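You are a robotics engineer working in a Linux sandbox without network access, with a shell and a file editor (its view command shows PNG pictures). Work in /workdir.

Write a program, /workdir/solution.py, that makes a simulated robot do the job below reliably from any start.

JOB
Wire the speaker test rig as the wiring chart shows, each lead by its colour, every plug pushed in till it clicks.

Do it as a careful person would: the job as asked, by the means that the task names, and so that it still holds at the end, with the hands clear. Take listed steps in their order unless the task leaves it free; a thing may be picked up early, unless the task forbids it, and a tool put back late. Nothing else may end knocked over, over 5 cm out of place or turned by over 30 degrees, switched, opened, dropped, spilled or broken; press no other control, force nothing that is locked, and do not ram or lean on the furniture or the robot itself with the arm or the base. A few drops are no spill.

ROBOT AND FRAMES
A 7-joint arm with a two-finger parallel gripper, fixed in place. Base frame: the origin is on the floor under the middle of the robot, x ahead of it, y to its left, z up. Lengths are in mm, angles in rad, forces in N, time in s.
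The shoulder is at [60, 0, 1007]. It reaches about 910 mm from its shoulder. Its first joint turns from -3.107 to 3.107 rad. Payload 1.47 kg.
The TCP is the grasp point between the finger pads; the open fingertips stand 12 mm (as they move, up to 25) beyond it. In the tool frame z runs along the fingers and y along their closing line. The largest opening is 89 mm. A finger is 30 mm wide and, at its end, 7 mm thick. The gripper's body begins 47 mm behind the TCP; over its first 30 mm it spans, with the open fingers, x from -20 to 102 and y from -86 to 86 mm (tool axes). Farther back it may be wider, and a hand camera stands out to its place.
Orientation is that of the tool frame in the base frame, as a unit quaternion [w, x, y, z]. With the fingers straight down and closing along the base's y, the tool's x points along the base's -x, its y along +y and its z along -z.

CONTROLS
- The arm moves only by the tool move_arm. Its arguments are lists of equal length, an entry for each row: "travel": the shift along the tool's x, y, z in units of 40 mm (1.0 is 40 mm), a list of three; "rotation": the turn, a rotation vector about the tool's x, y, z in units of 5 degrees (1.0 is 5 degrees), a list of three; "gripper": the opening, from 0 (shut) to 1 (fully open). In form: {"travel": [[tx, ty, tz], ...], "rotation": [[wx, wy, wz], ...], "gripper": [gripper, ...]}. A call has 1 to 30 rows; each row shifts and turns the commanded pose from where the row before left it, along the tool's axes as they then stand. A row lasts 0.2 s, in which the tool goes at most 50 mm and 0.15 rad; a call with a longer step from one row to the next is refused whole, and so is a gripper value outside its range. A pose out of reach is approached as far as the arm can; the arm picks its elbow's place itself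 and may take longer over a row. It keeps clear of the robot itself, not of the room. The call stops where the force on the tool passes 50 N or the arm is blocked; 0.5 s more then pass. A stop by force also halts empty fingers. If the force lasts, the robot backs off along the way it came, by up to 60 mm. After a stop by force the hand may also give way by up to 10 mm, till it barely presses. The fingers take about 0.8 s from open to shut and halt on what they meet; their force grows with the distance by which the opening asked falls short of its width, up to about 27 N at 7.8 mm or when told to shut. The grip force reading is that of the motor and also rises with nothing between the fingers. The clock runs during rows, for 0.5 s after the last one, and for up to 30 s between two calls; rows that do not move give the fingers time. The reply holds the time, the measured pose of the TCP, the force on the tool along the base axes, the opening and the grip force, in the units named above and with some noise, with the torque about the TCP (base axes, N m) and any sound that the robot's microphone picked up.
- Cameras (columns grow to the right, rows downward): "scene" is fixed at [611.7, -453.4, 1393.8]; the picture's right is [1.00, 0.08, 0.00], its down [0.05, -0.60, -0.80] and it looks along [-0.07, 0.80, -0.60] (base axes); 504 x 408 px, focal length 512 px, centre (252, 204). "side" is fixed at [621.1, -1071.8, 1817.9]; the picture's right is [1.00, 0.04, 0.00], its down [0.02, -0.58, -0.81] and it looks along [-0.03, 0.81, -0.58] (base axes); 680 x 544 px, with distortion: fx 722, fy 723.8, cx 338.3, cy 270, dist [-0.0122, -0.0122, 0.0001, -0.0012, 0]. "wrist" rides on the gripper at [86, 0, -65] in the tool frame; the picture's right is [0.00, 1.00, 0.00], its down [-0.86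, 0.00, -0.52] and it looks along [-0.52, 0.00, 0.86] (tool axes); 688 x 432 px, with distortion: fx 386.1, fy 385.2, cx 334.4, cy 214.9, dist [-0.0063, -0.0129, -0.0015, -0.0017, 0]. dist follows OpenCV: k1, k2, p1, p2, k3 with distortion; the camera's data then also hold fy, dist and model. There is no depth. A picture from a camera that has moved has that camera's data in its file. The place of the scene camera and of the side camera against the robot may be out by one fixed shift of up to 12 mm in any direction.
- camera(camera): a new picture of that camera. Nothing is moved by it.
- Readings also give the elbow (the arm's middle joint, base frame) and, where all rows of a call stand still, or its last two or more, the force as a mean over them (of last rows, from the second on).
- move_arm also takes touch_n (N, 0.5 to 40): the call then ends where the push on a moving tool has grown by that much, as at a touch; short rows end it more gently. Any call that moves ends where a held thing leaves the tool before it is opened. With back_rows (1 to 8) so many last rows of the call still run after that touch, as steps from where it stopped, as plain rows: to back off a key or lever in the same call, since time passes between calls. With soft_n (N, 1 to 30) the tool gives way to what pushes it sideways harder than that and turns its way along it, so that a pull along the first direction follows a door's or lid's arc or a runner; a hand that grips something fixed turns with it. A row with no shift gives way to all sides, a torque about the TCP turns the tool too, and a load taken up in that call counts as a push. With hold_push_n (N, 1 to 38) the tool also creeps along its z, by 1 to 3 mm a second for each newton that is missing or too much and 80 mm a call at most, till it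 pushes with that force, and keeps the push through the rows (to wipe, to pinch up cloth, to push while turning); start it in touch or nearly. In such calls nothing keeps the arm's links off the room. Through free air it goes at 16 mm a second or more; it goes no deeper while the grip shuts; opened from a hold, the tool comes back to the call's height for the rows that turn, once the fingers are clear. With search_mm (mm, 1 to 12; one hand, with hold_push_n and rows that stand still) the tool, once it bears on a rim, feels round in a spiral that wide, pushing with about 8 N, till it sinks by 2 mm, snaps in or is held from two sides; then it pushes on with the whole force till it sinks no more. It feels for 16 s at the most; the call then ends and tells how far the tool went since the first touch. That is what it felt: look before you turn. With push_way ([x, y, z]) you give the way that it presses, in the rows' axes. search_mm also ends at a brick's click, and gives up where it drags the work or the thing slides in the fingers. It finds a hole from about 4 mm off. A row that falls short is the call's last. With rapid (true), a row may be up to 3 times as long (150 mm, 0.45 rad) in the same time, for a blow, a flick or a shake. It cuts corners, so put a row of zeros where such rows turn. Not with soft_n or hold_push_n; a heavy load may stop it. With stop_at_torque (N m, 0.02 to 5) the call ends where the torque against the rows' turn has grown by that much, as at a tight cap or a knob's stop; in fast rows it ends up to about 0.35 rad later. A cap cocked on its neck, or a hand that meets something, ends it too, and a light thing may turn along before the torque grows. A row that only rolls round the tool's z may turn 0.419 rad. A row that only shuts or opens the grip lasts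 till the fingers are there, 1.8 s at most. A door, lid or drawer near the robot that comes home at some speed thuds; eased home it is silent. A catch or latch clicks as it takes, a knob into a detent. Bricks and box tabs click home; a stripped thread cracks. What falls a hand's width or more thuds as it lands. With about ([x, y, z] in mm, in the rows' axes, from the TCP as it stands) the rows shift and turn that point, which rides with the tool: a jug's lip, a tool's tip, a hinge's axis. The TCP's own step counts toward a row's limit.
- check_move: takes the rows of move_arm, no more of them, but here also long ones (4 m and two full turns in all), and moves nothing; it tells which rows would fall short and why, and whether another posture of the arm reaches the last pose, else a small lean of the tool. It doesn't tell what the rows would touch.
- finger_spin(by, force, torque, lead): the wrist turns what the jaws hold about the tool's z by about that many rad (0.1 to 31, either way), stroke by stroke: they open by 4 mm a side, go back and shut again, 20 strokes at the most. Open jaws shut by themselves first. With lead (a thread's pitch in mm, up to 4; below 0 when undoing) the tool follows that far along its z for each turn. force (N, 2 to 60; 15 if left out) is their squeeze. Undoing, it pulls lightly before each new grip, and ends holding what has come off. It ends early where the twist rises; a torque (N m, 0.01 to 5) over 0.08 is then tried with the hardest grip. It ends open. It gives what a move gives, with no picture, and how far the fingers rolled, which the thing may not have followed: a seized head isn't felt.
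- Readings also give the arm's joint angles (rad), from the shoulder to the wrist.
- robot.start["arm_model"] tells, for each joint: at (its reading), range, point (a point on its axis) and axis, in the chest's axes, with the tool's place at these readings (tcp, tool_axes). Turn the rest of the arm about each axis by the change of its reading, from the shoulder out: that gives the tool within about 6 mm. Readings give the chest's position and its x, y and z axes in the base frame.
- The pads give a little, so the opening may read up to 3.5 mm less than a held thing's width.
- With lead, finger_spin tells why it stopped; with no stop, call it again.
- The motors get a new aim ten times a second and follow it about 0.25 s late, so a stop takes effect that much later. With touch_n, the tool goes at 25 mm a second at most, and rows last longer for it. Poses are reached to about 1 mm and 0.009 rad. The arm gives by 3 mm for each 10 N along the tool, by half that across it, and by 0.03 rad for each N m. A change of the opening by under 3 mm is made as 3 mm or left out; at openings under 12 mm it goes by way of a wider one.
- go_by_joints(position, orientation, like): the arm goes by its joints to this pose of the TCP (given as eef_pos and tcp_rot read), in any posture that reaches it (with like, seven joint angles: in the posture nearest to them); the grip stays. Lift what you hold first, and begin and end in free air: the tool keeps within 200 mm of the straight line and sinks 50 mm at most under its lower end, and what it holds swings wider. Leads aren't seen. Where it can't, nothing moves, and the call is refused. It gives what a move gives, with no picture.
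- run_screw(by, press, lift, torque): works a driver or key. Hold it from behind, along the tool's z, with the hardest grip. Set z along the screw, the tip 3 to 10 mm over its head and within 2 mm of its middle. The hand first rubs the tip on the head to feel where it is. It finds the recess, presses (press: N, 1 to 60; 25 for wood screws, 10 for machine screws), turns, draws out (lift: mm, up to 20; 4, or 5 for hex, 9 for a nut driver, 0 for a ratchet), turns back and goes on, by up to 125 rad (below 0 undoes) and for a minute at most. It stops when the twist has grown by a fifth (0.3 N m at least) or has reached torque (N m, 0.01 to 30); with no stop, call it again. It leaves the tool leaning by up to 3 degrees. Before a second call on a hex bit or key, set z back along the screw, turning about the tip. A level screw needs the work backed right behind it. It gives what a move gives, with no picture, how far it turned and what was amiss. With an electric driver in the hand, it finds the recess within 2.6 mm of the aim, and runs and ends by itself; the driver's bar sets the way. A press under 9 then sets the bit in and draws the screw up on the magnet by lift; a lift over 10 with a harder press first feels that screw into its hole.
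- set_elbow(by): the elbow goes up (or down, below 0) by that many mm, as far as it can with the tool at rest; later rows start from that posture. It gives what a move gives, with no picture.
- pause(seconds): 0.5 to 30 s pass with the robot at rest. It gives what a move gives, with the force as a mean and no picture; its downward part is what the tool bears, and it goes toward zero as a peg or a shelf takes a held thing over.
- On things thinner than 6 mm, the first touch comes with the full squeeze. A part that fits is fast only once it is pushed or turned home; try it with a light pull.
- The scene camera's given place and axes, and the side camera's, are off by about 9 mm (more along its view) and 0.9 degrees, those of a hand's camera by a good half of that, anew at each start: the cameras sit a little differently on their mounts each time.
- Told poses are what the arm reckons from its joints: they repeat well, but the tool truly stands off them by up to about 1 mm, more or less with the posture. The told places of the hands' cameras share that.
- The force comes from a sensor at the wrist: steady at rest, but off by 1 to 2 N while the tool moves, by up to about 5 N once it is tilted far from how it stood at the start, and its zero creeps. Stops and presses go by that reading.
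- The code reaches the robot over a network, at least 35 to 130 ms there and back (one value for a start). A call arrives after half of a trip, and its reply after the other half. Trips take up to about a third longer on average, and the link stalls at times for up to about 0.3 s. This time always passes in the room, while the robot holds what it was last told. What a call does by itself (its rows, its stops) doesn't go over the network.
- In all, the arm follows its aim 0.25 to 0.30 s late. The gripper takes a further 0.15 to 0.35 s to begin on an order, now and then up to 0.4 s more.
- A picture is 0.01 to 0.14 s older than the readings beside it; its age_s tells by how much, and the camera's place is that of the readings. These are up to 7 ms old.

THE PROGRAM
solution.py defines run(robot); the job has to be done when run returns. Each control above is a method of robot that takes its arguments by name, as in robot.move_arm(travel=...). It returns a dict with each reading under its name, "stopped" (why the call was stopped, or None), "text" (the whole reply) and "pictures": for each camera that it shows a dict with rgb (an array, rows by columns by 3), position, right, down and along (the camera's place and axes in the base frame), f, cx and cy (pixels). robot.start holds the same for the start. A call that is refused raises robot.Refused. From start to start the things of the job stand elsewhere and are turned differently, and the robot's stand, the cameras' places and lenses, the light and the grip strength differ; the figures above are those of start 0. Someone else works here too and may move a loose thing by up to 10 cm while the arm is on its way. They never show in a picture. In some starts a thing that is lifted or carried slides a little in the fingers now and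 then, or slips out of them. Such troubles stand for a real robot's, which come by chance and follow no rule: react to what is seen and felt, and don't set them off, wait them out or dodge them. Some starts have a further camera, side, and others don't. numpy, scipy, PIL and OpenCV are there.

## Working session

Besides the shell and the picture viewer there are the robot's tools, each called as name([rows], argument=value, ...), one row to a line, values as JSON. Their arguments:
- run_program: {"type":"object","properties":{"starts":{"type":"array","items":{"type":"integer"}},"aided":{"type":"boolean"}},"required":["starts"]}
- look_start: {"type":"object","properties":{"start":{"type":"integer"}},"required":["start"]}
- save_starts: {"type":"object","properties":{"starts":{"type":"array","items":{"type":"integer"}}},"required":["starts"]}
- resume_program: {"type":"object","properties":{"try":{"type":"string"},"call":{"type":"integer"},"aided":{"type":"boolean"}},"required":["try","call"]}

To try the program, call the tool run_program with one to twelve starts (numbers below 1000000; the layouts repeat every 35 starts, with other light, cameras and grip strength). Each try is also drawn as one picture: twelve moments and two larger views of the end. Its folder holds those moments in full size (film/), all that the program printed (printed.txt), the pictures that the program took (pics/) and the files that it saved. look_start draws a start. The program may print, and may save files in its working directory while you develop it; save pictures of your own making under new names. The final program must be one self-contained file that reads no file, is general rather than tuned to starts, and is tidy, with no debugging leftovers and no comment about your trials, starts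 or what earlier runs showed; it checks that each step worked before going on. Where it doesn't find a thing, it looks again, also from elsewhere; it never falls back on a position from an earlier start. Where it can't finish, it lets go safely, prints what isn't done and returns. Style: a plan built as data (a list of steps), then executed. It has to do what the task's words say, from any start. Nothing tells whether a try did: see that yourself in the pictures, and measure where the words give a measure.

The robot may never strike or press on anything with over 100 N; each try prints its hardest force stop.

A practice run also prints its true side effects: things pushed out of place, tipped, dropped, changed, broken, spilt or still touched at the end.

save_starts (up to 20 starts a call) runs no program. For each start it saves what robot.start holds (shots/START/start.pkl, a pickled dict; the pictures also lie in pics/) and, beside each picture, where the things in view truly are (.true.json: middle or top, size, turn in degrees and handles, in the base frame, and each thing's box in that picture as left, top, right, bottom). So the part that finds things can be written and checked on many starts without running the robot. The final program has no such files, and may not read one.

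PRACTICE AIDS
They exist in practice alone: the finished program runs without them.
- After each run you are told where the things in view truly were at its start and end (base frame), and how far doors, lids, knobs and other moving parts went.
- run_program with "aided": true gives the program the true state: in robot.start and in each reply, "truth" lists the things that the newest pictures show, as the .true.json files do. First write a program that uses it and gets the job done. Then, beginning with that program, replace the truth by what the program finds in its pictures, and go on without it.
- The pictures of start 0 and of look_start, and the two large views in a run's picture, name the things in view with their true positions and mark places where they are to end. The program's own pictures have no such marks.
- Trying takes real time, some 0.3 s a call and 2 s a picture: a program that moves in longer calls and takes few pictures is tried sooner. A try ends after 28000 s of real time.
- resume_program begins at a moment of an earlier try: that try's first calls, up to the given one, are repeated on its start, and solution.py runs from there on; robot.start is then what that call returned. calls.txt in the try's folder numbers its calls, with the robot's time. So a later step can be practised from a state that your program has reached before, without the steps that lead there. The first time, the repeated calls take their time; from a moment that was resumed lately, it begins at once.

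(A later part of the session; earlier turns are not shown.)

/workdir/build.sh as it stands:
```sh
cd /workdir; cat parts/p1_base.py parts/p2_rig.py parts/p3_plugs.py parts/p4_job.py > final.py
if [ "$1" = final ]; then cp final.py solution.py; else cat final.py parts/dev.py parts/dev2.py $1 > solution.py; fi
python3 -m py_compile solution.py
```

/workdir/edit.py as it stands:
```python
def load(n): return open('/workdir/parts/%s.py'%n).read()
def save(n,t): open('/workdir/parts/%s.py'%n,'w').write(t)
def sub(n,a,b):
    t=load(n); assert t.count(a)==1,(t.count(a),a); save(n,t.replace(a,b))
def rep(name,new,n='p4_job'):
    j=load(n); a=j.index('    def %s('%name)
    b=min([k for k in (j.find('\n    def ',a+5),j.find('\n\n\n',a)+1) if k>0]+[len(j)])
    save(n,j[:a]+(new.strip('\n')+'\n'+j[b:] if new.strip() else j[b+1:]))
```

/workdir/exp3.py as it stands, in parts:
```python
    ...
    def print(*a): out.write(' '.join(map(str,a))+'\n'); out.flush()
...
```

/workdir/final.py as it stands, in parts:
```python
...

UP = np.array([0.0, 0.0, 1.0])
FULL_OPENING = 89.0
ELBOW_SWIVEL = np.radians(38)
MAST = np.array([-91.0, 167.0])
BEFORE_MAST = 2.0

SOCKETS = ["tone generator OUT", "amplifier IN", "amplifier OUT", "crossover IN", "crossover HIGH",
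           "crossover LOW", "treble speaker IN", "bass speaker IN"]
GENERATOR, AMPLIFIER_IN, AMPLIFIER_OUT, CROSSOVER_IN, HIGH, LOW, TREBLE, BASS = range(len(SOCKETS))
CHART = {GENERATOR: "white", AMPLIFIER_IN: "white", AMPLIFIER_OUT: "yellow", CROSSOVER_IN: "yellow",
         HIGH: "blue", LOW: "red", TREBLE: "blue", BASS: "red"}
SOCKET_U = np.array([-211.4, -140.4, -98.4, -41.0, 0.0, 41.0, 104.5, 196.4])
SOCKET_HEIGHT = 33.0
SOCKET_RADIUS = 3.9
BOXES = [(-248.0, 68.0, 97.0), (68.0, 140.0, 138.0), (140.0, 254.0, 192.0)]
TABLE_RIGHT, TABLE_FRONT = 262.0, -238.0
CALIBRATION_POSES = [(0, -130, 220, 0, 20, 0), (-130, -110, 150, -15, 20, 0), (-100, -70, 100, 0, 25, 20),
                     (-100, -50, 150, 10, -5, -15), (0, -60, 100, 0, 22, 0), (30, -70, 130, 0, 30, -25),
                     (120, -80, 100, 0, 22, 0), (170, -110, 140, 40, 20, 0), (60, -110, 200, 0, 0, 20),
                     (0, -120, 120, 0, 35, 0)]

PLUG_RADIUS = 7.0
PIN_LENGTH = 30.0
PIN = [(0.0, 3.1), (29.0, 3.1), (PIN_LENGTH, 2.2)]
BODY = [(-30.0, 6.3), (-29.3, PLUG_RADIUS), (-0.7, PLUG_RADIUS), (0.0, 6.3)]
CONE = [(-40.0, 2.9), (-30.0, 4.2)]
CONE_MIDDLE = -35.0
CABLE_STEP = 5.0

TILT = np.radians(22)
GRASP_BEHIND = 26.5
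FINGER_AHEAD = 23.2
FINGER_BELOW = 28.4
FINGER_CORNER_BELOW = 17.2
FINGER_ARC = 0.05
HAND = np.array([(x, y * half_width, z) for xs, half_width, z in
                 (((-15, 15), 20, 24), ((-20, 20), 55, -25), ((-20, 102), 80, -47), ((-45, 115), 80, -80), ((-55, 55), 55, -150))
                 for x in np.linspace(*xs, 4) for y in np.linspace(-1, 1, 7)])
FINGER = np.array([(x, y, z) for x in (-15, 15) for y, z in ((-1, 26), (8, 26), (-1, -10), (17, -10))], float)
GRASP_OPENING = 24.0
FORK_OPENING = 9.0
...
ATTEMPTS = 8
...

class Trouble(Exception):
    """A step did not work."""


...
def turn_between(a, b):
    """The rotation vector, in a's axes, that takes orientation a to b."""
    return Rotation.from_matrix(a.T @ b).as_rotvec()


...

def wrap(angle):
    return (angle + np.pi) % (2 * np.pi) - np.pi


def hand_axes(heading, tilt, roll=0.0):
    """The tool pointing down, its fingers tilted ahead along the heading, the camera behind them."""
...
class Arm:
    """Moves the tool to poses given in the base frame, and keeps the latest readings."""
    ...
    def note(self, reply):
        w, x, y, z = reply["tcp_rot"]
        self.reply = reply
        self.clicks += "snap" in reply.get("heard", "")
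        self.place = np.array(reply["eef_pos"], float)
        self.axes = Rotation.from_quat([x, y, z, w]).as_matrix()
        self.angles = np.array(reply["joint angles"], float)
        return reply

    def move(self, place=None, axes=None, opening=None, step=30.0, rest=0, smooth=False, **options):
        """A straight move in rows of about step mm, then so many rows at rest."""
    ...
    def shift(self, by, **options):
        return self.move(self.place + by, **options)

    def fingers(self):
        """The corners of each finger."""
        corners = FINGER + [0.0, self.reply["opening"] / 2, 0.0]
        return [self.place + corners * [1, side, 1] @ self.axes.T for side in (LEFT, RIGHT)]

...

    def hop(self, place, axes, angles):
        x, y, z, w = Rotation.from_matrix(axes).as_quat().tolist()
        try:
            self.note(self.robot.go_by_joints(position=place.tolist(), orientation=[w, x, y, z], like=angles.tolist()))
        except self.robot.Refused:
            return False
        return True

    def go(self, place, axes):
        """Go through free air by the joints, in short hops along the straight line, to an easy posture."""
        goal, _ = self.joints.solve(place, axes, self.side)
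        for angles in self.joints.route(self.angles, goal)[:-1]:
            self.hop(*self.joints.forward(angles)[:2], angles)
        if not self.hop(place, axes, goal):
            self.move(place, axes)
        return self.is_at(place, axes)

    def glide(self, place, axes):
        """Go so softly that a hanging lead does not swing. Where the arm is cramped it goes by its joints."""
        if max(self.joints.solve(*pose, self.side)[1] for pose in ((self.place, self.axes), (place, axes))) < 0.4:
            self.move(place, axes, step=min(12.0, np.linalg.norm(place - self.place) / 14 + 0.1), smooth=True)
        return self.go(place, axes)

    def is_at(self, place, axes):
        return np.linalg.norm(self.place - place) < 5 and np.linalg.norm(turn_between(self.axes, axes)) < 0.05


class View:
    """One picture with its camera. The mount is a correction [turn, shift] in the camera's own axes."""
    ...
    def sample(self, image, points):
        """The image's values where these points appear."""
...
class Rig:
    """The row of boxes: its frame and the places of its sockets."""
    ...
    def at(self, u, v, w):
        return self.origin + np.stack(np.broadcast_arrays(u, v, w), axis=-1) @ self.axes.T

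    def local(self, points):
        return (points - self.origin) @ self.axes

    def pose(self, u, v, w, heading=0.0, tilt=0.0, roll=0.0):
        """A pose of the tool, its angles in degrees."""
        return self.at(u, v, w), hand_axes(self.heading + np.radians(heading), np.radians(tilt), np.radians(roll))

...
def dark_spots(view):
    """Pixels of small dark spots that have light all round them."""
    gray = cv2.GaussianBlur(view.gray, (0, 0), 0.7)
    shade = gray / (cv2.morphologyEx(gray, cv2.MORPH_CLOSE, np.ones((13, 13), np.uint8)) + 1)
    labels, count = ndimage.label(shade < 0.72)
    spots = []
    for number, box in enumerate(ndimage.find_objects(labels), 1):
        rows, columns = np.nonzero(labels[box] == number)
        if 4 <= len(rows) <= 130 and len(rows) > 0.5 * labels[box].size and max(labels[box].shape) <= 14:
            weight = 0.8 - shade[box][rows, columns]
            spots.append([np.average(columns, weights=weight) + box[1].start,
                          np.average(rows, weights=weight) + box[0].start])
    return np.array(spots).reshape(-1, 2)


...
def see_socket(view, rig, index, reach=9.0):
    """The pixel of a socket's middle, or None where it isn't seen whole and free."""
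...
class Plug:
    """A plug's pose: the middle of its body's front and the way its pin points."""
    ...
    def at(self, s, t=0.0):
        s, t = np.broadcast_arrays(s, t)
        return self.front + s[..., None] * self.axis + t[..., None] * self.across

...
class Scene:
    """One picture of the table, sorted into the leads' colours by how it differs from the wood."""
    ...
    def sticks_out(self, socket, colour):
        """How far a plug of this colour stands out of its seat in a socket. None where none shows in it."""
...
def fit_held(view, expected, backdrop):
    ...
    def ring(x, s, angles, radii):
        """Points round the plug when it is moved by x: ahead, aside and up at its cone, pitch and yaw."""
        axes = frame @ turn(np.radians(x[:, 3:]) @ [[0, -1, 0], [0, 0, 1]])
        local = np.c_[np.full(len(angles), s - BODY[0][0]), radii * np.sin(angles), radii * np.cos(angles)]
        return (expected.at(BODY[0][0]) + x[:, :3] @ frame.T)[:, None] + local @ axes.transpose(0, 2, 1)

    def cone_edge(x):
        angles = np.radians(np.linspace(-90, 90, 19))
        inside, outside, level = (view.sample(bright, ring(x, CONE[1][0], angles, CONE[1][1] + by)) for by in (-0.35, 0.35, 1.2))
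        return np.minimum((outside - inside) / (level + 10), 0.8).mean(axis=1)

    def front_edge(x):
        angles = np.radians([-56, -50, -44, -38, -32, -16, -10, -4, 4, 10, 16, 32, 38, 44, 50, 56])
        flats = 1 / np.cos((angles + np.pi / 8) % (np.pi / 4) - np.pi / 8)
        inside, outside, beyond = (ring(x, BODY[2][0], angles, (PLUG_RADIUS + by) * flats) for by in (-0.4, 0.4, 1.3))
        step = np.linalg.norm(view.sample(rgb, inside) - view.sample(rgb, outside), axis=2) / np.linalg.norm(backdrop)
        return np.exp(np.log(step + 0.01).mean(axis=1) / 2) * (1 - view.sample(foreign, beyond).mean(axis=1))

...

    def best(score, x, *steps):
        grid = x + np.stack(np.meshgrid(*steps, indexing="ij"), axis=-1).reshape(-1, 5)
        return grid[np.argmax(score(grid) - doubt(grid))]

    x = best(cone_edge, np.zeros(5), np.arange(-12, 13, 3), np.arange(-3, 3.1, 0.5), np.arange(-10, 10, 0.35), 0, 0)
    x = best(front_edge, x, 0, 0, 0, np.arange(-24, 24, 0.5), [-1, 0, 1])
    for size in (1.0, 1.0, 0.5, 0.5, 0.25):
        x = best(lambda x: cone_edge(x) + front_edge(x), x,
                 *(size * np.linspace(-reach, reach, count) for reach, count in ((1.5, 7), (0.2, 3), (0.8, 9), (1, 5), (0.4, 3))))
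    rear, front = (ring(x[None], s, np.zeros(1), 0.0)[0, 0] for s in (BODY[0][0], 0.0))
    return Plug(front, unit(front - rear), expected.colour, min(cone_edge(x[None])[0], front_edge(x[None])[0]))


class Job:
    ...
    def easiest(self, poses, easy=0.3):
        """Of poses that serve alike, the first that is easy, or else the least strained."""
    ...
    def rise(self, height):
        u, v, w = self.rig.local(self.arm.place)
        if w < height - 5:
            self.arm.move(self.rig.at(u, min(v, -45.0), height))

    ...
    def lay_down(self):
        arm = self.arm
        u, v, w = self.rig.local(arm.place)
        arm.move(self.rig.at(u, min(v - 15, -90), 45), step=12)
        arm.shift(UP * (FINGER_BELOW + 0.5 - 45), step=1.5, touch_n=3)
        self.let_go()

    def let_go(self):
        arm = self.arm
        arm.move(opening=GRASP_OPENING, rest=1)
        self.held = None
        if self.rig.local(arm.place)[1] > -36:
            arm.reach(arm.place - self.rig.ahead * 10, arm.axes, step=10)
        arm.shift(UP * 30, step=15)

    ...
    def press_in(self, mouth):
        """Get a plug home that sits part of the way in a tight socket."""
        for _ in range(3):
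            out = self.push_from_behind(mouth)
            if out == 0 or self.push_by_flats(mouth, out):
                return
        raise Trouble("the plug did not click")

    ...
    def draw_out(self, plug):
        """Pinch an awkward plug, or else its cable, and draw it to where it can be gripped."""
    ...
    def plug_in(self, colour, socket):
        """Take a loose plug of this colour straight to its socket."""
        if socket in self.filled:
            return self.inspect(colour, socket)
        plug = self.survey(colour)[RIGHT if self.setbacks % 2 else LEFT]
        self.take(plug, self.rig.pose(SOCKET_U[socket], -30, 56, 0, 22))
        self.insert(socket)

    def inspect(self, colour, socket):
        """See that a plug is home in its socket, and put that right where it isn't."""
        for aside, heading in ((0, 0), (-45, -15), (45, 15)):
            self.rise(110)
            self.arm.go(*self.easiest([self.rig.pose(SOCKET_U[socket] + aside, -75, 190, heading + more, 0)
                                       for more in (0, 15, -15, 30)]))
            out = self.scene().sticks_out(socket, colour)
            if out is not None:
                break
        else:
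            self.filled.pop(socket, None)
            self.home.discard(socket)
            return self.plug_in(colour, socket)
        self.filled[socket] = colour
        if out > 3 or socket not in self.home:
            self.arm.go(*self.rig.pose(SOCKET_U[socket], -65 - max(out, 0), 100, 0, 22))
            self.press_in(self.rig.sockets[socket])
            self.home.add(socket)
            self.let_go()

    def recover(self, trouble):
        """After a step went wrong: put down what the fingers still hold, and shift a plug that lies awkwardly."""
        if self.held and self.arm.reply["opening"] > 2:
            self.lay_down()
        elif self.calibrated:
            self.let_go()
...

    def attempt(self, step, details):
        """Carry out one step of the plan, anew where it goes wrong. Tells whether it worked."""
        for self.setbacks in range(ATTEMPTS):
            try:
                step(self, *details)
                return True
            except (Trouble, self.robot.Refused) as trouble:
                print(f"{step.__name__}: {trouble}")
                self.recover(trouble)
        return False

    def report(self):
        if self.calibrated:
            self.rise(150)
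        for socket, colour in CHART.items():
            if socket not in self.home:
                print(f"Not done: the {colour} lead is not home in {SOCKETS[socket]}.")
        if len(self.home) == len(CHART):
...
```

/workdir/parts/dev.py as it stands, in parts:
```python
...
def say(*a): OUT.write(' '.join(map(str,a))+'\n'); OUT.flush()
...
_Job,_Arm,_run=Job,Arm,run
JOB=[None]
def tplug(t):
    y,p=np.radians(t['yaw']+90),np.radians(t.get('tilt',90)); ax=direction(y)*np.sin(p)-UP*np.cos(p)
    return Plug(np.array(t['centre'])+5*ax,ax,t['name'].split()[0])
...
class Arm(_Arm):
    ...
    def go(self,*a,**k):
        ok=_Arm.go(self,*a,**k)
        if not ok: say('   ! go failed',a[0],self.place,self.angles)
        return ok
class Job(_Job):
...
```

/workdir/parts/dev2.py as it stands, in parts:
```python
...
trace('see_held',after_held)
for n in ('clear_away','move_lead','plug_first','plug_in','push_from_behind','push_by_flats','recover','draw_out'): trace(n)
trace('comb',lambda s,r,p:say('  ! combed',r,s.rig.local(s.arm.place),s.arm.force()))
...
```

run_program(starts=[1096,1097,1099,1100,1101,1103,1104,1105])

```text
start 1096: the program ran to its end; ended at 735 s after 487 calls; force stops 0; side effects: none; picture: runs/027_start1096/film.png
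truly, at the start (base frame, mm): white lead middle [437.0, 108.0, 743.0]; white plug middle [492.0, 186.0, 747.0], turned -52.0 degrees; white plug middle [525.0, 143.0, 747.0], turned -52.0 degrees; yellow lead middle [288.0, 325.0, 743.0]; yellow plug middle [364.0, 381.0, 747.0], turned -70.0 degrees; yellow plug middle [383.0, 330.0, 747.0], turned -70.0 degrees; blue lead middle [488.0, -9.0, 742.0]; blue plug middle [520.0, 79.0, 747.0], turned -36.0 degrees; blue plug middle [563.0, 47.0, 747.0], turned -36.0 degrees; red lead middle [353.0, 178.0, 743.0]; red plug middle [417.0, 249.0, 747.0], turned -59.0 degrees; red plug middle [445.0, 202.0, 747.0], turned -59.0 degrees; duster middle [336.0, 631.0, 759.0], its own corners [[429.0, 670.0, 741.0], [370.0, 570.0, 741.0], [260.0, 644.0, 748.0], [341.0, 707.0, 751.0]], 18% lying open
truly, at the end (base frame, mm): white lead middle [336.0, 348.0, 757.0]; white plug middle [370.0, 435.0, 774.0], turned -45.0 degrees; white plug middle [421.0, 386.0, 774.0], turned -45.0 degrees; yellow lead middle [408.0, 273.0, 758.0]; yellow plug middle [451.0, 357.0, 774.0], turned -45.0 degrees; yellow plug middle [491.0, 315.0, 774.0], turned -45.0 degrees; blue lead middle [496.0, 190.0, 756.0]; blue plug middle [520.0, 287.0, 774.0], turned -45.0 degrees; blue plug middle [594.0, 213.0, 774.0], turned -45.0 degrees; red lead middle [545.0, 147.0, 758.0]; red plug middle [549.0, 257.0, 774.0], turned -45.0 degrees; red plug middle [658.0, 147.0, 774.0], turned -45.0 degrees; wiring chart middle [672.0, 535.0, 873.0], turned -40.0 degrees
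plug_first: the red plug slipped out
plug_first: the red plug is out of reach
All eight plugs are in as the chart shows.

start 1097: the program ran to its end; ended at 652 s after 432 calls; force stops 0; side effects: none; picture: runs/027_start1097/film.png
truly, at the start (base frame, mm): white lead middle [544.0, 123.0, 743.0]; white plug middle [591.0, 206.0, 747.0], turned -46.0 degrees; white plug middle [629.0, 167.0, 747.0], turned -46.0 degrees; yellow lead middle [395.0, 285.0, 743.0]; yellow plug middle [449.0, 363.0, 747.0], turned -51.0 degrees; yellow plug middle [483.0, 321.0, 747.0], turned -51.0 degrees; blue lead middle [645.0, 45.0, 743.0]; blue plug middle [686.0, 130.0, 747.0], turned -42.0 degrees; blue plug middle [726.0, 93.0, 747.0], turned -42.0 degrees; red lead middle [492.0, 246.0, 743.0]; red plug middle [539.0, 329.0, 747.0], turned -46.0 degrees; red plug middle [576.0, 290.0, 747.0], turned -46.0 degrees
truly, at the end (base frame, mm): white lead middle [442.0, 384.0, 757.0]; white plug middle [477.0, 472.0, 774.0], turned -45.0 degrees; white plug middle [527.0, 422.0, 774.0], turned -45.0 degrees; yellow lead middle [517.0, 307.0, 758.0]; yellow plug middle [557.0, 392.0, 774.0], turned -45.0 degrees; yellow plug middle [597.0, 351.0, 774.0], turned -45.0 degrees; blue lead middle [602.0, 225.0, 756.0]; blue plug middle [626.0, 322.0, 774.0], turned -45.0 degrees; blue plug middle [700.0, 248.0, 774.0], turned -45.0 degrees; red lead middle [651.0, 181.0, 761.0]; red plug middle [655.0, 293.0, 774.0], turned -45.0 degrees; red plug middle [765.0, 183.0, 774.0], turned -45.0 degrees
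plug_first: the yellow plug slipped out
All eight plugs are in as the chart shows.

start 1099: the program ran to its end; ended at 1078 s after 706 calls; force stops 0; side effects: none; picture: runs/027_start1099/film.png
truly, at the start (base frame, mm): white lead middle [492.0, 92.0, 743.0]; white plug middle [533.0, 178.0, 747.0], turned -42.0 degrees; white plug middle [573.0, 143.0, 747.0], turned -41.0 degrees; yellow lead middle [339.0, 282.0, 743.0]; yellow plug middle [409.0, 346.0, 747.0], turned -64.0 degrees; yellow plug middle [433.0, 298.0, 747.0], turned -64.0 degrees; blue lead middle [619.0, 54.0, 743.0]; blue plug middle [681.0, 126.0, 747.0], turned -57.0 degrees; blue plug middle [710.0, 81.0, 747.0], turned -57.0 degrees; red lead middle [428.0, 205.0, 743.0]; red plug middle [490.0, 277.0, 747.0], turned -57.0 degrees; red plug middle [519.0, 232.0, 747.0], turned -57.0 degrees
truly, at the end (base frame, mm): white lead middle [412.0, 376.0, 779.0]; white plug middle [491.0, 385.0, 774.0], turned -45.0 degrees; white plug middle [440.0, 436.0, 774.0], turned 135.0 degrees; yellow lead middle [479.0, 273.0, 758.0]; yellow plug middle [521.0, 356.0, 774.0], turned -45.0 degrees; yellow plug middle [561.0, 315.0, 774.0], turned -45.0 degrees; blue lead middle [567.0, 190.0, 756.0]; blue plug middle [591.0, 287.0, 774.0], turned -45.0 degrees; blue plug middle [665.0, 213.0, 774.0], turned -45.0 degrees; red lead middle [615.0, 146.0, 760.0]; red plug middle [620.0, 258.0, 774.0], turned -45.0 degrees; red plug middle [729.0, 147.0, 774.0], turned -46.0 degrees
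clear_away: the white plug slipped out
clear_away: the white plug is out of reach
plug_first: the white lead has not unfolded
plug_first: the white lead has not unfolded
plug_first: the white lead has not unfolded
plug_in: the white plug does not show between the fingers
All eight plugs are in as the chart shows.

start 1100: the program ran to its end; ended at 718 s after 475 calls; force stops 0; side effects: none; picture: runs/027_start1100/film.png
truly, at the start (base frame, mm): white lead middle [437.0, 109.0, 743.0]; white plug middle [488.0, 189.0, 747.0], turned -49.0 degrees; white plug middle [523.0, 148.0, 747.0], turned -49.0 degrees; yellow lead middle [342.0, 270.0, 743.0]; yellow plug middle [360.0, 362.0, 747.0], turned -28.0 degrees; yellow plug middle [408.0, 339.0, 747.0], turned -27.0 degrees; blue lead middle [470.0, 23.0, 743.0]; blue plug middle [533.0, 93.0, 747.0], turned -58.0 degrees; blue plug middle [561.0, 48.0, 747.0], turned -58.0 degrees; red lead middle [396.0, 210.0, 743.0]; red plug middle [452.0, 287.0, 747.0], turned -51.0 degrees; red plug middle [473.0, 254.0, 747.0], turned -44.0 degrees
truly, at the end (base frame, mm): white lead middle [337.0, 345.0, 760.0]; white plug middle [421.0, 386.0, 774.0], turned 135.0 degrees; white plug middle [371.0, 436.0, 774.0], turned 135.0 degrees; yellow lead middle [409.0, 273.0, 759.0]; yellow plug middle [451.0, 357.0, 774.0], turned -45.0 degrees; yellow plug middle [491.0, 316.0, 774.0], turned -45.0 degrees; blue lead middle [496.0, 189.0, 756.0]; blue plug middle [520.0, 286.0, 774.0], turned -45.0 degrees; blue plug middle [594.0, 213.0, 774.0], turned -45.0 degrees; red lead middle [545.0, 146.0, 760.0]; red plug middle [549.0, 257.0, 774.0], turned -45.0 degrees; red plug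 middle [659.0, 148.0, 774.0], turned -45.0 degrees; wiring chart middle [656.0, 488.0, 873.0], turned -50.0 degrees
clear_away: the white plug slipped out
clear_away: something lies across the white plug
All eight plugs are in as the chart shows.

start 1101: the program ran to its end; ended at 676 s after 455 calls; force stops 0; side effects: none; picture: runs/027_start1101/film.png
truly, at the start (base frame, mm): white lead middle [603.0, 70.0, 743.0]; white plug middle [663.0, 143.0, 747.0], turned -56.0 degrees; white plug middle [693.0, 98.0, 747.0], turned -56.0 degrees; yellow lead middle [408.0, 182.0, 743.0]; yellow plug middle [473.0, 251.0, 747.0], turned -60.0 degrees; yellow plug middle [500.0, 204.0, 747.0], turned -60.0 degrees; blue lead middle [702.0, -31.0, 743.0]; blue plug middle [730.0, 59.0, 747.0], turned -33.0 degrees; blue plug middle [775.0, 30.0, 747.0], turned -33.0 degrees; red lead middle [524.0, 158.0, 743.0]; red plug middle [590.0, 227.0, 747.0], turned -61.0 degrees; red plug middle [617.0, 179.0, 747.0], turned -61.0 degrees; duster middle [477.0, 561.0, 759.0], its own corners [[571.0, 599.0, 741.0], [511.0, 499.0, 741.0], [402.0, 573.0, 748.0], [482.0, 636.0, 751.0]], 18% lying open
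truly, at the end (base frame, mm): white lead middle [476.0, 278.0, 757.0]; white plug middle [512.0, 366.0, 774.0], turned -45.0 degrees; white plug middle [562.0, 315.0, 774.0], turned -45.0 degrees; yellow lead middle [550.0, 202.0, 758.0]; yellow plug middle [592.0, 286.0, 774.0], turned -45.0 degrees; yellow plug middle [632.0, 245.0, 774.0], turned -45.0 degrees; blue lead middle [637.0, 118.0, 756.0]; blue plug middle [661.0, 216.0, 774.0], turned -45.0 degrees; blue plug middle [735.0, 142.0, 774.0], turned -45.0 degrees; red lead middle [686.0, 75.0, 760.0]; red plug middle [690.0, 187.0, 774.0], turned -45.0 degrees; red plug middle [800.0, 77.0, 774.0], turned -45.0 degrees; wiring chart middle [833.0, 415.0, 873.0], turned -58.0 degrees
plug_first: the red plug slipped out
All eight plugs are in as the chart shows.

start 1103: the program ran to its end; ended at 658 s after 445 calls; force stops 0; side effects: none; picture: runs/027_start1103/film.png
truly, at the start (base frame, mm): white lead middle [485.0, 80.0, 743.0]; white plug middle [523.0, 167.0, 747.0], turned -40.0 degrees; white plug middle [564.0, 132.0, 747.0], turned -40.0 degrees; yellow lead middle [356.0, 274.0, 743.0]; yellow plug middle [399.0, 359.0, 747.0], turned -44.0 degrees; yellow plug middle [438.0, 322.0, 747.0], turned -44.0 degrees; blue lead middle [590.0, 12.0, 743.0]; blue plug middle [618.0, 103.0, 747.0], turned -34.0 degrees; blue plug middle [663.0, 73.0, 747.0], turned -34.0 degrees; red lead middle [431.0, 143.0, 743.0]; red plug middle [456.0, 234.0, 747.0], turned -32.0 degrees; red plug middle [502.0, 206.0, 747.0], turned -32.0 degrees
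truly, at the end (base frame, mm): white lead middle [370.0, 313.0, 757.0]; white plug middle [405.0, 400.0, 774.0], turned -45.0 degrees; white plug middle [456.0, 351.0, 774.0], turned -45.0 degrees; yellow lead middle [446.0, 237.0, 758.0]; yellow plug middle [485.0, 320.0, 774.0], turned -45.0 degrees; yellow plug middle [527.0, 281.0, 774.0], turned -45.0 degrees; blue lead middle [532.0, 154.0, 756.0]; blue plug middle [556.0, 252.0, 774.0], turned -45.0 degrees; blue plug middle [630.0, 178.0, 774.0], turned -45.0 degrees; red lead middle [580.0, 111.0, 761.0]; red plug middle [585.0, 223.0, 774.0], turned -45.0 degrees; red plug middle [694.0, 112.0, 774.0], turned -45.0 degrees
clear_away: the white plug slipped out
plug_first: the white plug is out of reach
All eight plugs are in as the chart shows.

start 1104: the program ran to its end; ended at 613 s after 410 calls; force stops 0; side effects: none; picture: runs/027_start1104/film.png
truly, at the start (base frame, mm): white lead middle [538.0, 132.0, 743.0]; white plug middle [599.0, 205.0, 747.0], turned -56.0 degrees; white plug middle [629.0, 160.0, 747.0], turned -56.0 degrees; yellow lead middle [397.0, 348.0, 743.0]; yellow plug middle [449.0, 428.0, 747.0], turned -49.0 degrees; yellow plug middle [484.0, 387.0, 747.0], turned -49.0 degrees; blue lead middle [689.0, 49.0, 743.0]; blue plug middle [693.0, 144.0, 747.0], turned -18.0 degrees; blue plug middle [744.0, 127.0, 747.0], turned -18.0 degrees; red lead middle [460.0, 237.0, 743.0]; red plug middle [527.0, 304.0, 747.0], turned -62.0 degrees; red plug middle [553.0, 257.0, 747.0], turned -62.0 degrees
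truly, at the end (base frame, mm): white lead middle [440.0, 385.0, 757.0]; white plug middle [477.0, 472.0, 774.0], turned -45.0 degrees; white plug middle [527.0, 422.0, 774.0], turned -45.0 degrees; yellow lead middle [515.0, 308.0, 757.0]; yellow plug middle [556.0, 391.0, 774.0], turned -45.0 degrees; yellow plug middle [597.0, 351.0, 774.0], turned -45.0 degrees; blue lead middle [602.0, 224.0, 756.0]; blue plug middle [626.0, 322.0, 774.0], turned -45.0 degrees; blue plug middle [700.0, 248.0, 774.0], turned -45.0 degrees; red lead middle [651.0, 181.0, 761.0]; red plug middle [656.0, 293.0, 774.0], turned -45.0 degrees; red plug middle [765.0, 184.0, 774.0], turned -45.0 degrees
clear_away: the white plug slipped out
All eight plugs are in as the chart shows.

start 1105: the program ran to its end; ended at 623 s after 403 calls; force stops 0; side effects: none; picture: runs/027_start1105/film.png
truly, at the start (base frame, mm): white lead middle [600.0, 100.0, 743.0]; white plug middle [646.0, 183.0, 747.0], turned -45.0 degrees; white plug middle [684.0, 144.0, 747.0], turned -45.0 degrees; yellow lead middle [472.0, 254.0, 743.0]; yellow plug middle [507.0, 343.0, 747.0], turned -38.0 degrees; yellow plug middle [550.0, 309.0, 747.0], turned -38.0 degrees; blue lead middle [635.0, 18.0, 743.0]; blue plug middle [704.0, 83.0, 747.0], turned -63.0 degrees; blue plug middle [728.0, 35.0, 747.0], turned -63.0 degrees; red lead middle [547.0, 167.0, 743.0]; red plug middle [572.0, 259.0, 747.0], turned -32.0 degrees; red plug middle [618.0, 230.0, 747.0], turned -32.0 degrees
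truly, at the end (base frame, mm): white lead middle [477.0, 348.0, 757.0]; white plug middle [512.0, 436.0, 774.0], turned -44.0 degrees; white plug middle [562.0, 386.0, 774.0], turned -45.0 degrees; yellow lead middle [550.0, 273.0, 758.0]; yellow plug middle [592.0, 356.0, 774.0], turned -45.0 degrees; yellow plug middle [633.0, 316.0, 774.0], turned -45.0 degrees; blue lead middle [638.0, 189.0, 757.0]; blue plug middle [662.0, 287.0, 774.0], turned -45.0 degrees; blue plug middle [736.0, 213.0, 774.0], turned -45.0 degrees; red lead middle [687.0, 146.0, 761.0]; red plug middle [690.0, 257.0, 774.0], turned -45.0 degrees; red plug middle [801.0, 148.0, 774.0], turned -45.0 degrees
clear_away: the white plug slipped out
All eight plugs are in as the chart shows.
```

```bash
cd /workdir && cat > t21.py <<'EOF'
import pickle,glob,sys,numpy as np
for f in sorted(sum([glob.glob('runs/%s*/log.pkl'%a) for a in sys.argv[1:]],[])):
    M=[l for l in pickle.load(open(f,'rb')) if l['tag']=='move']
    snaps=[int(round(l['at'][0])) for l in M if 'snap' in (l['heard'] or '')]
    other=[(l['who'],l['call'],l['heard']) for l in M if l['heard'] and l['heard']!='snap']
    big=max(M,key=lambda l:np.linalg.norm(l['force'])); free=max([l for l in M if l['who'] not in('push_home','enter','push_from_behind','push_by_flats')],key=lambda l:np.linalg.norm(l['force']))
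    print(f.split('/')[1],len(snaps),other,'max %.0f'%np.linalg.norm(big['force']),big['who'],'| else %.0f'%np.linalg.norm(free['force']),free['who'],free['call'])
EOF
python3 t21.py 025 026 027; grep -h '!' runs/02[67]*/log.txt | grep -vE 'DROP|thud' | cut -c1-120 | head -40
```

```text
025_start1054 8 [] max 28 push_home | else 3 let_go 93
025_start1057 8 [] max 35 push_home | else 3 let_go 90
025_start1080 8 [] max 26 push_home | else 1 feel 274
025_start1081 8 [] max 28 push_home | else 2 take 345
025_start1082 8 [] max 27 push_home | else 2 feel 341
025_start1083 8 [] max 31 push_home | else 2 let_go 344
025_start1084 8 [] max 28 push_home | else 3 let_go 63
025_start1102 8 [] max 30 push_home | else 2 let_go 437
025_start1106 8 [] max 27 push_home | else 2 let_go 222
025_start1111 8 [] max 25 push_home | else 2 go 177
025_start1112 8 [] max 27 push_home | else 3 let_go 234
025_start1113 8 [] max 32 push_home | else 2 go 192
026_start1085 8 [] max 30 push_home | else 3 let_go 62
026_start1086 8 [] max 29 push_home | else 1 go 377
026_start1087 8 [] max 26 push_home | else 1 go 260
026_start1088 8 [('ch', 51, 'thud')] max 27 push_home | else 4 pinch 807
026_start1090 8 [] max 28 push_home | else 2 go 296
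026_start1093 8 [] max 22 push_home | else 1 go 165
026_start1094 8 [] max 29 push_home | else 2 go 53
026_start1095 8 [] max 27 push_home | else 3 go 178
027_start1096 8 [('ch', 179, 'thud, thud')] max 28 push_home | else 4 let_go 68
027_start1097 8 [('ch', 239, 'thud')] max 26 push_home | else 2 go 336
027_start1099 8 [('ch', 60, 'thud')] max 25 push_home | else 3 pinch 86
027_start1100 8 [('ch', 59, 'thud')] max 29 push_home | else 3 draw_out 104
027_start1101 8 [('ch', 160, 'thud')] max 30 push_home | else 2 go 35
027_start1103 8 [('ch', 60, 'thud')] max 25 push_home | else 4 pinch 328
027_start1104 8 [('ch', 54, 'thud')] max 27 push_home | else 2 go 75
027_start1105 8 [('ch', 52, 'thud')] max 30 push_home | else 2 take 66
   ! enter call 97 [ -0.2 -47.3  55.6] stopped in row 20: the force on the tool changed by as much   
  ! combed True [-295.2 -113.4   29.5] [0.4 0.2 0.9]
   ! draw_out call 699 [-205.4 -126.7   30. ] stopped in row 4: the force on the tool changed by as much a  
   ! draw_out call 782 [-125.5 -127.7   30.2] stopped in row 4: the force on the tool changed by as much a  
   ! draw_out call 819 [ -85.9 -136.6   36.6] stopped in row 4: the force on the tool changed by as much a  
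   ! hop refused [425.5 298.7 891.4] [ 2.   0.1 -1.3  2.4  0.3  0.4  3. ]
   ! draw_out call 97 [-248.6 -137.1   33.1] stopped in row 4: the force on the tool changed by as much a  
  ! combed False [-83.8 -78.8  36.1] [ 0.1  0.1 -0.1]
   ! draw_out call 104 [ -52.4 -127.2   35.6] stopped in row 4: the force on the tool changed by as much a  
  ! combed True [ 120.4 -102.4   29.9] [0.6 0.  1.5]
   ! draw_out call 331 [-260.  -127.2   33.3] stopped in row 4: the force on the tool changed by as much a  
  ! combed True [-250.4  -89.6   29.3] [0.7 0.6 0.5]
```

```bash
cd /workdir && grep -c 'go failed' runs/0[12][0-9]*/log.txt | grep -v ':0' | tail; grep -hE '! (go|hop|glide|rise|take|carry|line_up|let_go|find_rig) call' runs/02*/log.txt | cut -c1-160 | head; cat > t22.py <<'EOF'
import pickle,glob,sys,numpy as np
from final import *
R=[];H=[]
for f in sorted(sum([glob.glob('runs/%s*/log.pkl'%a) for a in sys.argv[1:]],[])):
    for l in pickle.load(open(f,'rb')):
        if l['tag']!='look' or l['who']!='inspect': continue
        rig=Rig(*l['rig']); k=int(np.argmin(abs(SOCKET_U-rig.local(l['place'])[0]))); c=CHART[k]
        class A: place=l['place']; axes=l['axes']; reply={'opening':l['opening']}
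        s=Scene(View(l['pic'],l['mount']),rig,Arm.fingers(A))
        outs, plug = np.arange(-8.0, 30.0, 0.5), Plug(rig.sockets[k], rig.ahead)
        share=lambda image, along: s.view.sample(image, plug.at((along - outs[:, None])[..., None], [-1.5, 0.0, 1.5])).mean(axis=(1, 2))
        fit = share(s.black, np.arange(-40.0, -29.0)) * share(s.maps[c], np.arange(-24.0, -12.0))
        hole=see_socket(s.view,rig,k,4.0) is not None
        if k in l['filled']: R.append((fit.max(),f.split('/')[1],l['call'],c,s.sticks_out(k,c),hole))
        else: H.append((f.split('/')[1],l['call'],k,hole))
R.sort(key=lambda r:r[0]); print(len(R),'holes seen in filled:',sum(r[5] for r in R)); [print(r) for r in R[:6]]
print(np.percentile([r[4] for r in R if r[4] is not None],[0,5,50,95,100])); print(H)
EOF
python3 t22.py 025 026 027
```

```text
runs/015_start10/log.txt:1
   ! go call 49 [-260.9  -67.1  233.5]   thud
229 holes seen in filled: 0
(np.float32(0.3975064), '027_start1097', 428, 'red', np.float64(-0.3265673620020871), False)
(np.float32(0.4117356), '027_start1104', 404, 'blue', np.float64(-0.8970125378609572), False)
(np.float32(0.43265328), '025_start1084', 371, 'red', np.float64(-1.4163326097959004), False)
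(np.float32(0.47728798), '027_start1097', 426, 'blue', np.float64(-0.5338576366226256), False)
(np.float32(0.5210166), '027_start1097', 422, 'yellow', np.float64(-1.096566812829951), False)
(np.float32(0.53950655), '025_start1084', 369, 'blue', np.float64(-1.4310882439619237), False)
[-2.97430509 -2.11486322 -1.12764962  0.22337759  2.84633174]
[('026_start1088', 752, 1, True), ('026_start1088', 787, 1, True), ('026_start1088', 824, 1, True)]
```

```bash
cd /workdir && cat > e.py <<'EOF'
from edit import *
rep('hop','''
    def hop(self, place, axes, angles):
        """One move by the joints. Tells whether the arm took it."""
        x, y, z, w = Rotation.from_matrix(axes).as_quat().tolist()
        try:
            self.note(self.robot.go_by_joints(position=place.tolist(), orientation=[w, x, y, z], like=angles.tolist()))
        except self.robot.Refused:
            return False
        if self.reply["stopped"]:
            raise Trouble(f"the arm was stopped on its way: {self.reply['stopped']}")
        return True
''','p1_base')
sub('p1_base','''            self.move(place, axes)
        return self.is_at(place, axes)
''','''            self.move(place, axes)
        if np.linalg.norm(self.place - place) > 30:
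            raise Trouble("the arm did not get to its place")
''')
sub('p1_base','''        return self.go(place, axes)

    def is_at(self, place, axes):
        return np.linalg.norm(self.place - place) < 5 and np.linalg.norm(turn_between(self.axes, axes)) < 0.05
''','''        self.go(place, axes)
''')
rep('inspect','''
    def inspect(self, colour, socket):
        """See that a plug is home in its socket, and put that right where it isn't."""
        for aside, heading in ((0, 0), (-45, -15), (45, 15)):
            self.rise(110)
            self.arm.go(*self.easiest([self.rig.pose(SOCKET_U[socket] + aside, -75, 190, heading + more, 0)
                                       for more in (0, 15, -15, 30)]))
            scene = self.scene()
            out = scene.sticks_out(socket, colour)
            if out is not None:
                break
            if socket not in self.filled or see_socket(scene.view, self.rig, socket, 4.0) is not None:
                self.filled.pop(socket, None)
                self.home.discard(socket)
                return self.plug_in(colour, socket)
        else:
            raise Trouble(f"the plug in {SOCKETS[socket]} can't be seen")
        self.filled[socket] = colour
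        if out > 5 or socket not in self.home:
            self.home.discard(socket)
            self.arm.go(*self.rig.pose(SOCKET_U[socket], -65 - max(out, 0), 100, 0, 22))
            self.press_in(self.rig.sockets[socket])
            self.home.add(socket)
            self.let_go()
''')
rep('recover','''
    def free_hand(self):
        """Put down what the fingers still hold, open them and draw back."""
        if self.held and self.arm.reply["opening"] > 2:
            self.lay_down()
        elif self.calibrated:
            self.let_go()
''')
rep('attempt','''
    def attempt(self, step, details):
        """Carry out one step of the plan, anew where it goes wrong. Tells whether it worked."""
        trouble = None
        for setbacks in range(ATTEMPTS):
            self.setbacks = setbacks
            try:
                if isinstance(trouble, Awkward):
                    self.draw_out(trouble.plug)
                step(self, *details)
                return True
            except (Trouble, self.robot.Refused) as error:
                trouble = error
                print(f"{step.__name__}: {trouble}")
                self.free_hand()
        return False
''')
t=open('parts/dev2.py').read().replace("'recover'","'free_hand'"); open('parts/dev2.py','w').write(t)
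t=open('parts/dev.py').read().replace("""        ok=_Arm.go(self,*a,**k)
        if not ok: say('   ! go failed',a[0],self.place,self.angles)
        return ok""","""        _Arm.go(self,*a,**k)
        if np.linalg.norm(self.place-a[0])>5: say('   ! go failed',a[0],self.place,self.angles)"""); open('parts/dev.py','w').write(t)
EOF
python3 e.py && sh build.sh && awk 'length>120{print FILENAME":"FNR": "$0}' parts/p[1-4]*.py; python3 -m pyflakes final.py 2>&1 | head; python3 - <<'EOF'
import re
t=open('/workdir/final.py').read()
for n in set(re.findall(r'^([A-Z_]{2,})\b',t,re.M))|set(re.findall(r'def (\w+)',t)):
    if len(re.findall(r'\b%s\b'%n,t))<2: print('unused',n)
EOF
grep -hE 'stopped' runs/02*/log.txt | grep -v '! enter' | cut -c1-130 | head; grep -h 'go failed' -B3 runs/015_start10/log.txt | cut -c1-200
```

```text
parts/p1_base.py:52:                  (((-15, 15), 20, 24), ((-20, 20), 55, -25), ((-20, 102), 80, -47), ((-45, 115), 80, -80), ((-55, 55), 55, -150))
parts/p1_base.py:193:         return self.note(self.robot.move_arm(travel=travel, rotation=rotation, gripper=[self.grip] * len(shares), **options))
parts/p3_plugs.py:156:             return self.view.sample(image, plug.at((along - outs[:, None])[..., None], [-1.5, 0.0, 1.5])).mean(axis=(1, 2))
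parts/p3_plugs.py:204:         inside, outside, level = (view.sample(bright, ring(x, CONE[1][0], angles, CONE[1][1] + by)) for by in (-0.35, 0.35, 1.2))
parts/p3_plugs.py:225:                  *(size * np.linspace(-reach, reach, count) for reach, count in ((1.5, 7), (0.2, 3), (0.8, 9), (1, 5), (0.4, 3))))
parts/p4_job.py:89:             self.arm.go(*self.easiest([self.rig.pose(u, v - back, 200, heading, tilt) for heading in (0, 20, -20, 40, -40)
parts/p4_job.py:143:         """Grip the plug by its flats, with the fingertips just off the table, in a posture that also reaches the goal."""
parts/p4_job.py:321:         """The cost, the elbow's side and the angle by which the fingers turn the plug as they close, for the best grasp."""
parts/p4_job.py:368:                 headings = sorted(range(-80, 81, 20), key=lambda heading: -np.cos(np.radians(heading) + plug.heading - along))
parts/p4_job.py:370:                 arm.move(*self.easiest([rig.pose(u, -120 - 2.5 * number, 42, heading, 22) for heading in headings], 1.0),
python3.13: No module named pyflakes
unused run
unused wrap
   ! draw_out call 140 [ 88.3 -67.5  35.7] stopped in row 5: the force on the tool changed by as much a  
   ! push_home call 376 [-141.2  -52.5   49.8] stopped in row 3: the force on the tool passed its limit at   snap
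   ! draw_out call 142 [   1.3 -131.5   33.1] stopped in row 2: the force on the tool changed by as much a  
   ! draw_out call 129 [-289.9 -142.1   31.8] stopped in row 2: the force on the tool changed by as much a  
   ! draw_out call 699 [-205.4 -126.7   30. ] stopped in row 4: the force on the tool changed by as much a  
   ! draw_out call 782 [-125.5 -127.7   30.2] stopped in row 4: the force on the tool changed by as much a  
   ! draw_out call 819 [ -85.9 -136.6   36.6] stopped in row 4: the force on the tool changed by as much a  
   ! draw_out call 97 [-248.6 -137.1   33.1] stopped in row 4: the force on the tool changed by as much a  
   ! draw_out call 104 [ -52.4 -127.2   35.6] stopped in row 4: the force on the tool changed by as much a  
   ! draw_out call 331 [-260.  -127.2   33.3] stopped in row 4: the force on the tool changed by as much a  
plug_in white 0 0 call 464 t 705.8
  found (321,-27,7 h-99 p0) | true
   ! go call 481 [251.9 -63.5 112. ] the force on the tool passed its limit at 66 N (the readings  
   ! go failed [679.   30.5 852.9] [619.5  32.1 851.5] [-0.8  0.8  1.2  1.8 -1.1  1.2 -1.7]
```

```bash
cd /workdir && cat > e.py <<'EOF'
from edit import *
t=load('p1_base'); a=t.index('UP = np.array'); b=t.index('class Trouble')
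t=t[:a]+'''UP = np.array([0.0, 0.0, 1.0])
LEFT, RIGHT = -1, 1
FREE, LINKED, PINNED = range(3)
ATTEMPTS = 8

# The wiring chart.
SOCKETS = ["tone generator OUT", "amplifier IN", "amplifier OUT", "crossover IN", "crossover HIGH",
           "crossover LOW", "treble speaker IN", "bass speaker IN"]
GENERATOR, AMPLIFIER_IN, AMPLIFIER_OUT, CROSSOVER_IN, HIGH, LOW, TREBLE, BASS = range(len(SOCKETS))
CHART = {GENERATOR: "white", AMPLIFIER_IN: "white", AMPLIFIER_OUT: "yellow", CROSSOVER_IN: "yellow",
         HIGH: "blue", LOW: "red", TREBLE: "blue", BASS: "red"}

# The rig's build, in its own frame. A box is (left, right, top), a pose (u, v, w, heading, tilt, roll).
SOCKET_U = np.array([-211.4, -140.4, -98.4, -41.0, 0.0, 41.0, 104.5, 196.4])
SOCKET_HEIGHT = 33.0
SOCKET_RADIUS = 3.9
BOXES = [(-248.0, 68.0, 97.0), (68.0, 140.0, 138.0), (140.0, 254.0, 192.0)]
TABLE_RIGHT, TABLE_FRONT = 262.0, -238.0
CALIBRATION_POSES = [(0, -130, 220, 0, 20, 0), (-130, -110, 150, -15, 20, 0), (-100, -70, 100, 0, 25, 20),
                     (-100, -50, 150, 10, -5, -15), (0, -60, 100, 0, 22, 0), (30, -70, 130, 0, 30, -25),
                     (120, -80, 100, 0, 22, 0), (170, -110, 140, 40, 20, 0), (60, -110, 200, 0, 0, 20),
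                     (0, -120, 120, 0, 35, 0)]

# A lead. The parts of its plugs are given as (s, radius) of their rings.
PLUG_RADIUS = 7.0
PIN_LENGTH = 30.0
PIN = [(0.0, 3.1), (29.0, 3.1), (PIN_LENGTH, 2.2)]
BODY = [(-30.0, 6.3), (-29.3, PLUG_RADIUS), (-0.7, PLUG_RADIUS), (0.0, 6.3)]
CONE = [(-40.0, 2.9), (-30.0, 4.2)]
CONE_MIDDLE = -35.0
CABLE_STEP = 5.0
HANGING_HEIGHT = 311.0
CLEARLY_SEEN = 0.75

# The robot. The hand's and a finger's outlines are in the tool's frame.
FULL_OPENING = 89.0
ELBOW_SWIVEL = np.radians(38)
MAST = np.array([-91.0, 167.0])
BEFORE_MAST = 2.0
HAND_SLICES = [((-15, 15), 20, 24), ((-20, 20), 55, -25), ((-20, 102), 80, -47), ((-45, 115), 80, -80),
               ((-55, 55), 55, -150)]
HAND = np.array([(x, y * half_width, z) for xs, half_width, z in HAND_SLICES
                 for x in np.linspace(*xs, 4) for y in np.linspace(-1, 1, 7)])
FINGER = np.array([(x, y, z) for x in (-15, 15) for y, z in ((-1, 26), (8, 26), (-1, -10), (17, -10))], float)

# The grasp: the hand's tilt, where the TCP is on the plug, and how far the tilted fingers stand out from it.
TILT = np.radians(22)
GRASP_BEHIND = 26.5
FINGER_AHEAD = 23.2
FINGER_BELOW = 28.4
FINGER_CORNER_BELOW = 17.2
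FINGER_ARC = 0.05
GRASP_OPENING = 24.0
FORK_OPENING = 9.0
COMB_STROKE = 28.0
ENTRY_TRIES = [(0.0, 0.0)] + [(2.8 * np.cos(angle), 2.8 * np.sin(angle)) for angle in np.arange(6) * np.pi / 3]


'''+t[b:]
save('p1_base',t)
sub('p1_base','''def wrap(angle):
    return (angle + np.pi) % (2 * np.pi) - np.pi


''','')
t=open('parts/dev.py').read().replace("JOB=[None]\n","JOB=[None]\ndef wrap(a): return (a+np.pi)%(2*np.pi)-np.pi\n",1); open('parts/dev.py','w').write(t)
import re
t=load('p4_job'); t=re.sub(r'\bHANG\b','HANGING_HEIGHT',t); t=re.sub(r'\bCLEAR\b','CLEARLY_SEEN',t); t=re.sub(r'\bCOMB\b','COMB_STROKE',t); save('p4_job',t)
sub('p1_base','''        return self.note(self.robot.move_arm(travel=travel, rotation=rotation, gripper=[self.grip] * len(shares), **options))
''','''        self.note(self.robot.move_arm(travel=travel, rotation=rotation, gripper=[self.grip] * len(shares), **options))
''')
sub('p1_base','        return self.move(self.place + by, **options)','        self.move(self.place + by, **options)')
sub('p1_base','''        self.angles = np.array(reply["joint angles"], float)
        return reply
''','''        self.angles = np.array(reply["joint angles"], float)
''')
sub('p2_rig','    labels, count = ndimage.label','    labels, _ = ndimage.label')
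sub('p3_plugs','''            return self.view.sample(image, plug.at((along - outs[:, None])[..., None], [-1.5, 0.0, 1.5])).mean(axis=(1, 2))
''','''            spots = plug.at((along - outs[:, None])[..., None], [-1.5, 0.0, 1.5])
            return self.view.sample(image, spots).mean(axis=(1, 2))
''')
sub('p3_plugs','''        inside, outside, level = (view.sample(bright, ring(x, CONE[1][0], angles, CONE[1][1] + by)) for by in (-0.35, 0.35, 1.2))
''','''        s, radius = CONE[1]
        inside, outside, level = (view.sample(bright, ring(x, s, angles, radius + by)) for by in (-0.35, 0.35, 1.2))
''')
sub('p3_plugs','''        x = best(lambda x: cone_edge(x) + front_edge(x), x,
                 *(size * np.linspace(-reach, reach, count) for reach, count in ((1.5, 7), (0.2, 3), (0.8, 9), (1, 5), (0.4, 3))))
''','''        steps = [size * np.linspace(-reach, reach, count)
                 for reach, count in ((1.5, 7), (0.2, 3), (0.8, 9), (1, 5), (0.4, 3))]
        x = best(lambda x: cone_edge(x) + front_edge(x), x, *steps)
''')
sub('p4_job','''            self.arm.go(*self.easiest([self.rig.pose(u, v - back, 200, heading, tilt) for heading in (0, 20, -20, 40, -40)
                                       for back, tilt in ((0, -12), (35, 0))]))
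''','''            self.arm.go(*self.easiest([self.rig.pose(u, v - back, 200, heading, tilt)
                                       for heading in (0, 20, -20, 40, -40) for back, tilt in ((0, -12), (35, 0))]))
''')
sub('p4_job','"""Grip the plug by its flats, with the fingertips just off the table, in a posture that also reaches the goal."""','"""Grip the plug by its flats, the fingertips just off the table, in a posture that also reaches the goal."""')
sub('p4_job','''"""The cost, the elbow's side and the angle by which the fingers turn the plug as they close, for the best grasp."""''','''"""The best grasp: its cost, the elbow's side and the angle by which the closing fingers turn the plug."""''')
sub('p4_job','''                headings = sorted(range(-80, 81, 20), key=lambda heading: -np.cos(np.radians(heading) + plug.heading - along))
                arm.shift(UP * 7)
                arm.move(*self.easiest([rig.pose(u, -120 - 2.5 * number, 42, heading, 22) for heading in headings], 1.0),
                         step=8, touch_n=8)
''','''                headings = sorted(range(-80, 81, 20), key=lambda to: -np.cos(np.radians(to) + plug.heading - along))
                poses = [rig.pose(u, -120 - 2.5 * number, 42, heading, 22) for heading in headings]
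                arm.shift(UP * 7)
                arm.move(*self.easiest(poses, 1.0), step=8, touch_n=8)
''')
EOF
python3 e.py && sh build.sh && awk 'length>120{print FILENAME":"FNR": "$0}' parts/p[1-4]*.py; grep -n 'arm\.\(move\|shift\)(' parts/p4_job.py | grep -E '(=|return|if) +(self\.)?arm\.(move|shift)'; sed -n '/^class Job/,$p' final.py | grep -n '    def ' | awk '{print $3}' | tr '\n' ' '
```

```text
__init__(self, look(self): scene(self): strain(self, easiest(self, rise(self, take_side(self, find_rig(self): calibrate(self): loose(self, is_in(plug, survey(self, grasp_pose(self, hover(self, feel(self, comb(self, take(self, check_hold(self): hanging_pose(self, carry(self, check_landing(self, lay_down(self): let_go(self): in_hand(self): socket_pose(self, see_held(self, line_up(self, depth(self): enter(self, push_home(self, push_from_behind(self, push_by_flats(self, press_in(self, insert(self, plan_grasp(self, pinch(self, draw_out(self, move_lead(self, clear_away(self, plug_first(self, plug_in(self, inspect(self, free_hand(self): attempt(self, report(self): 
```

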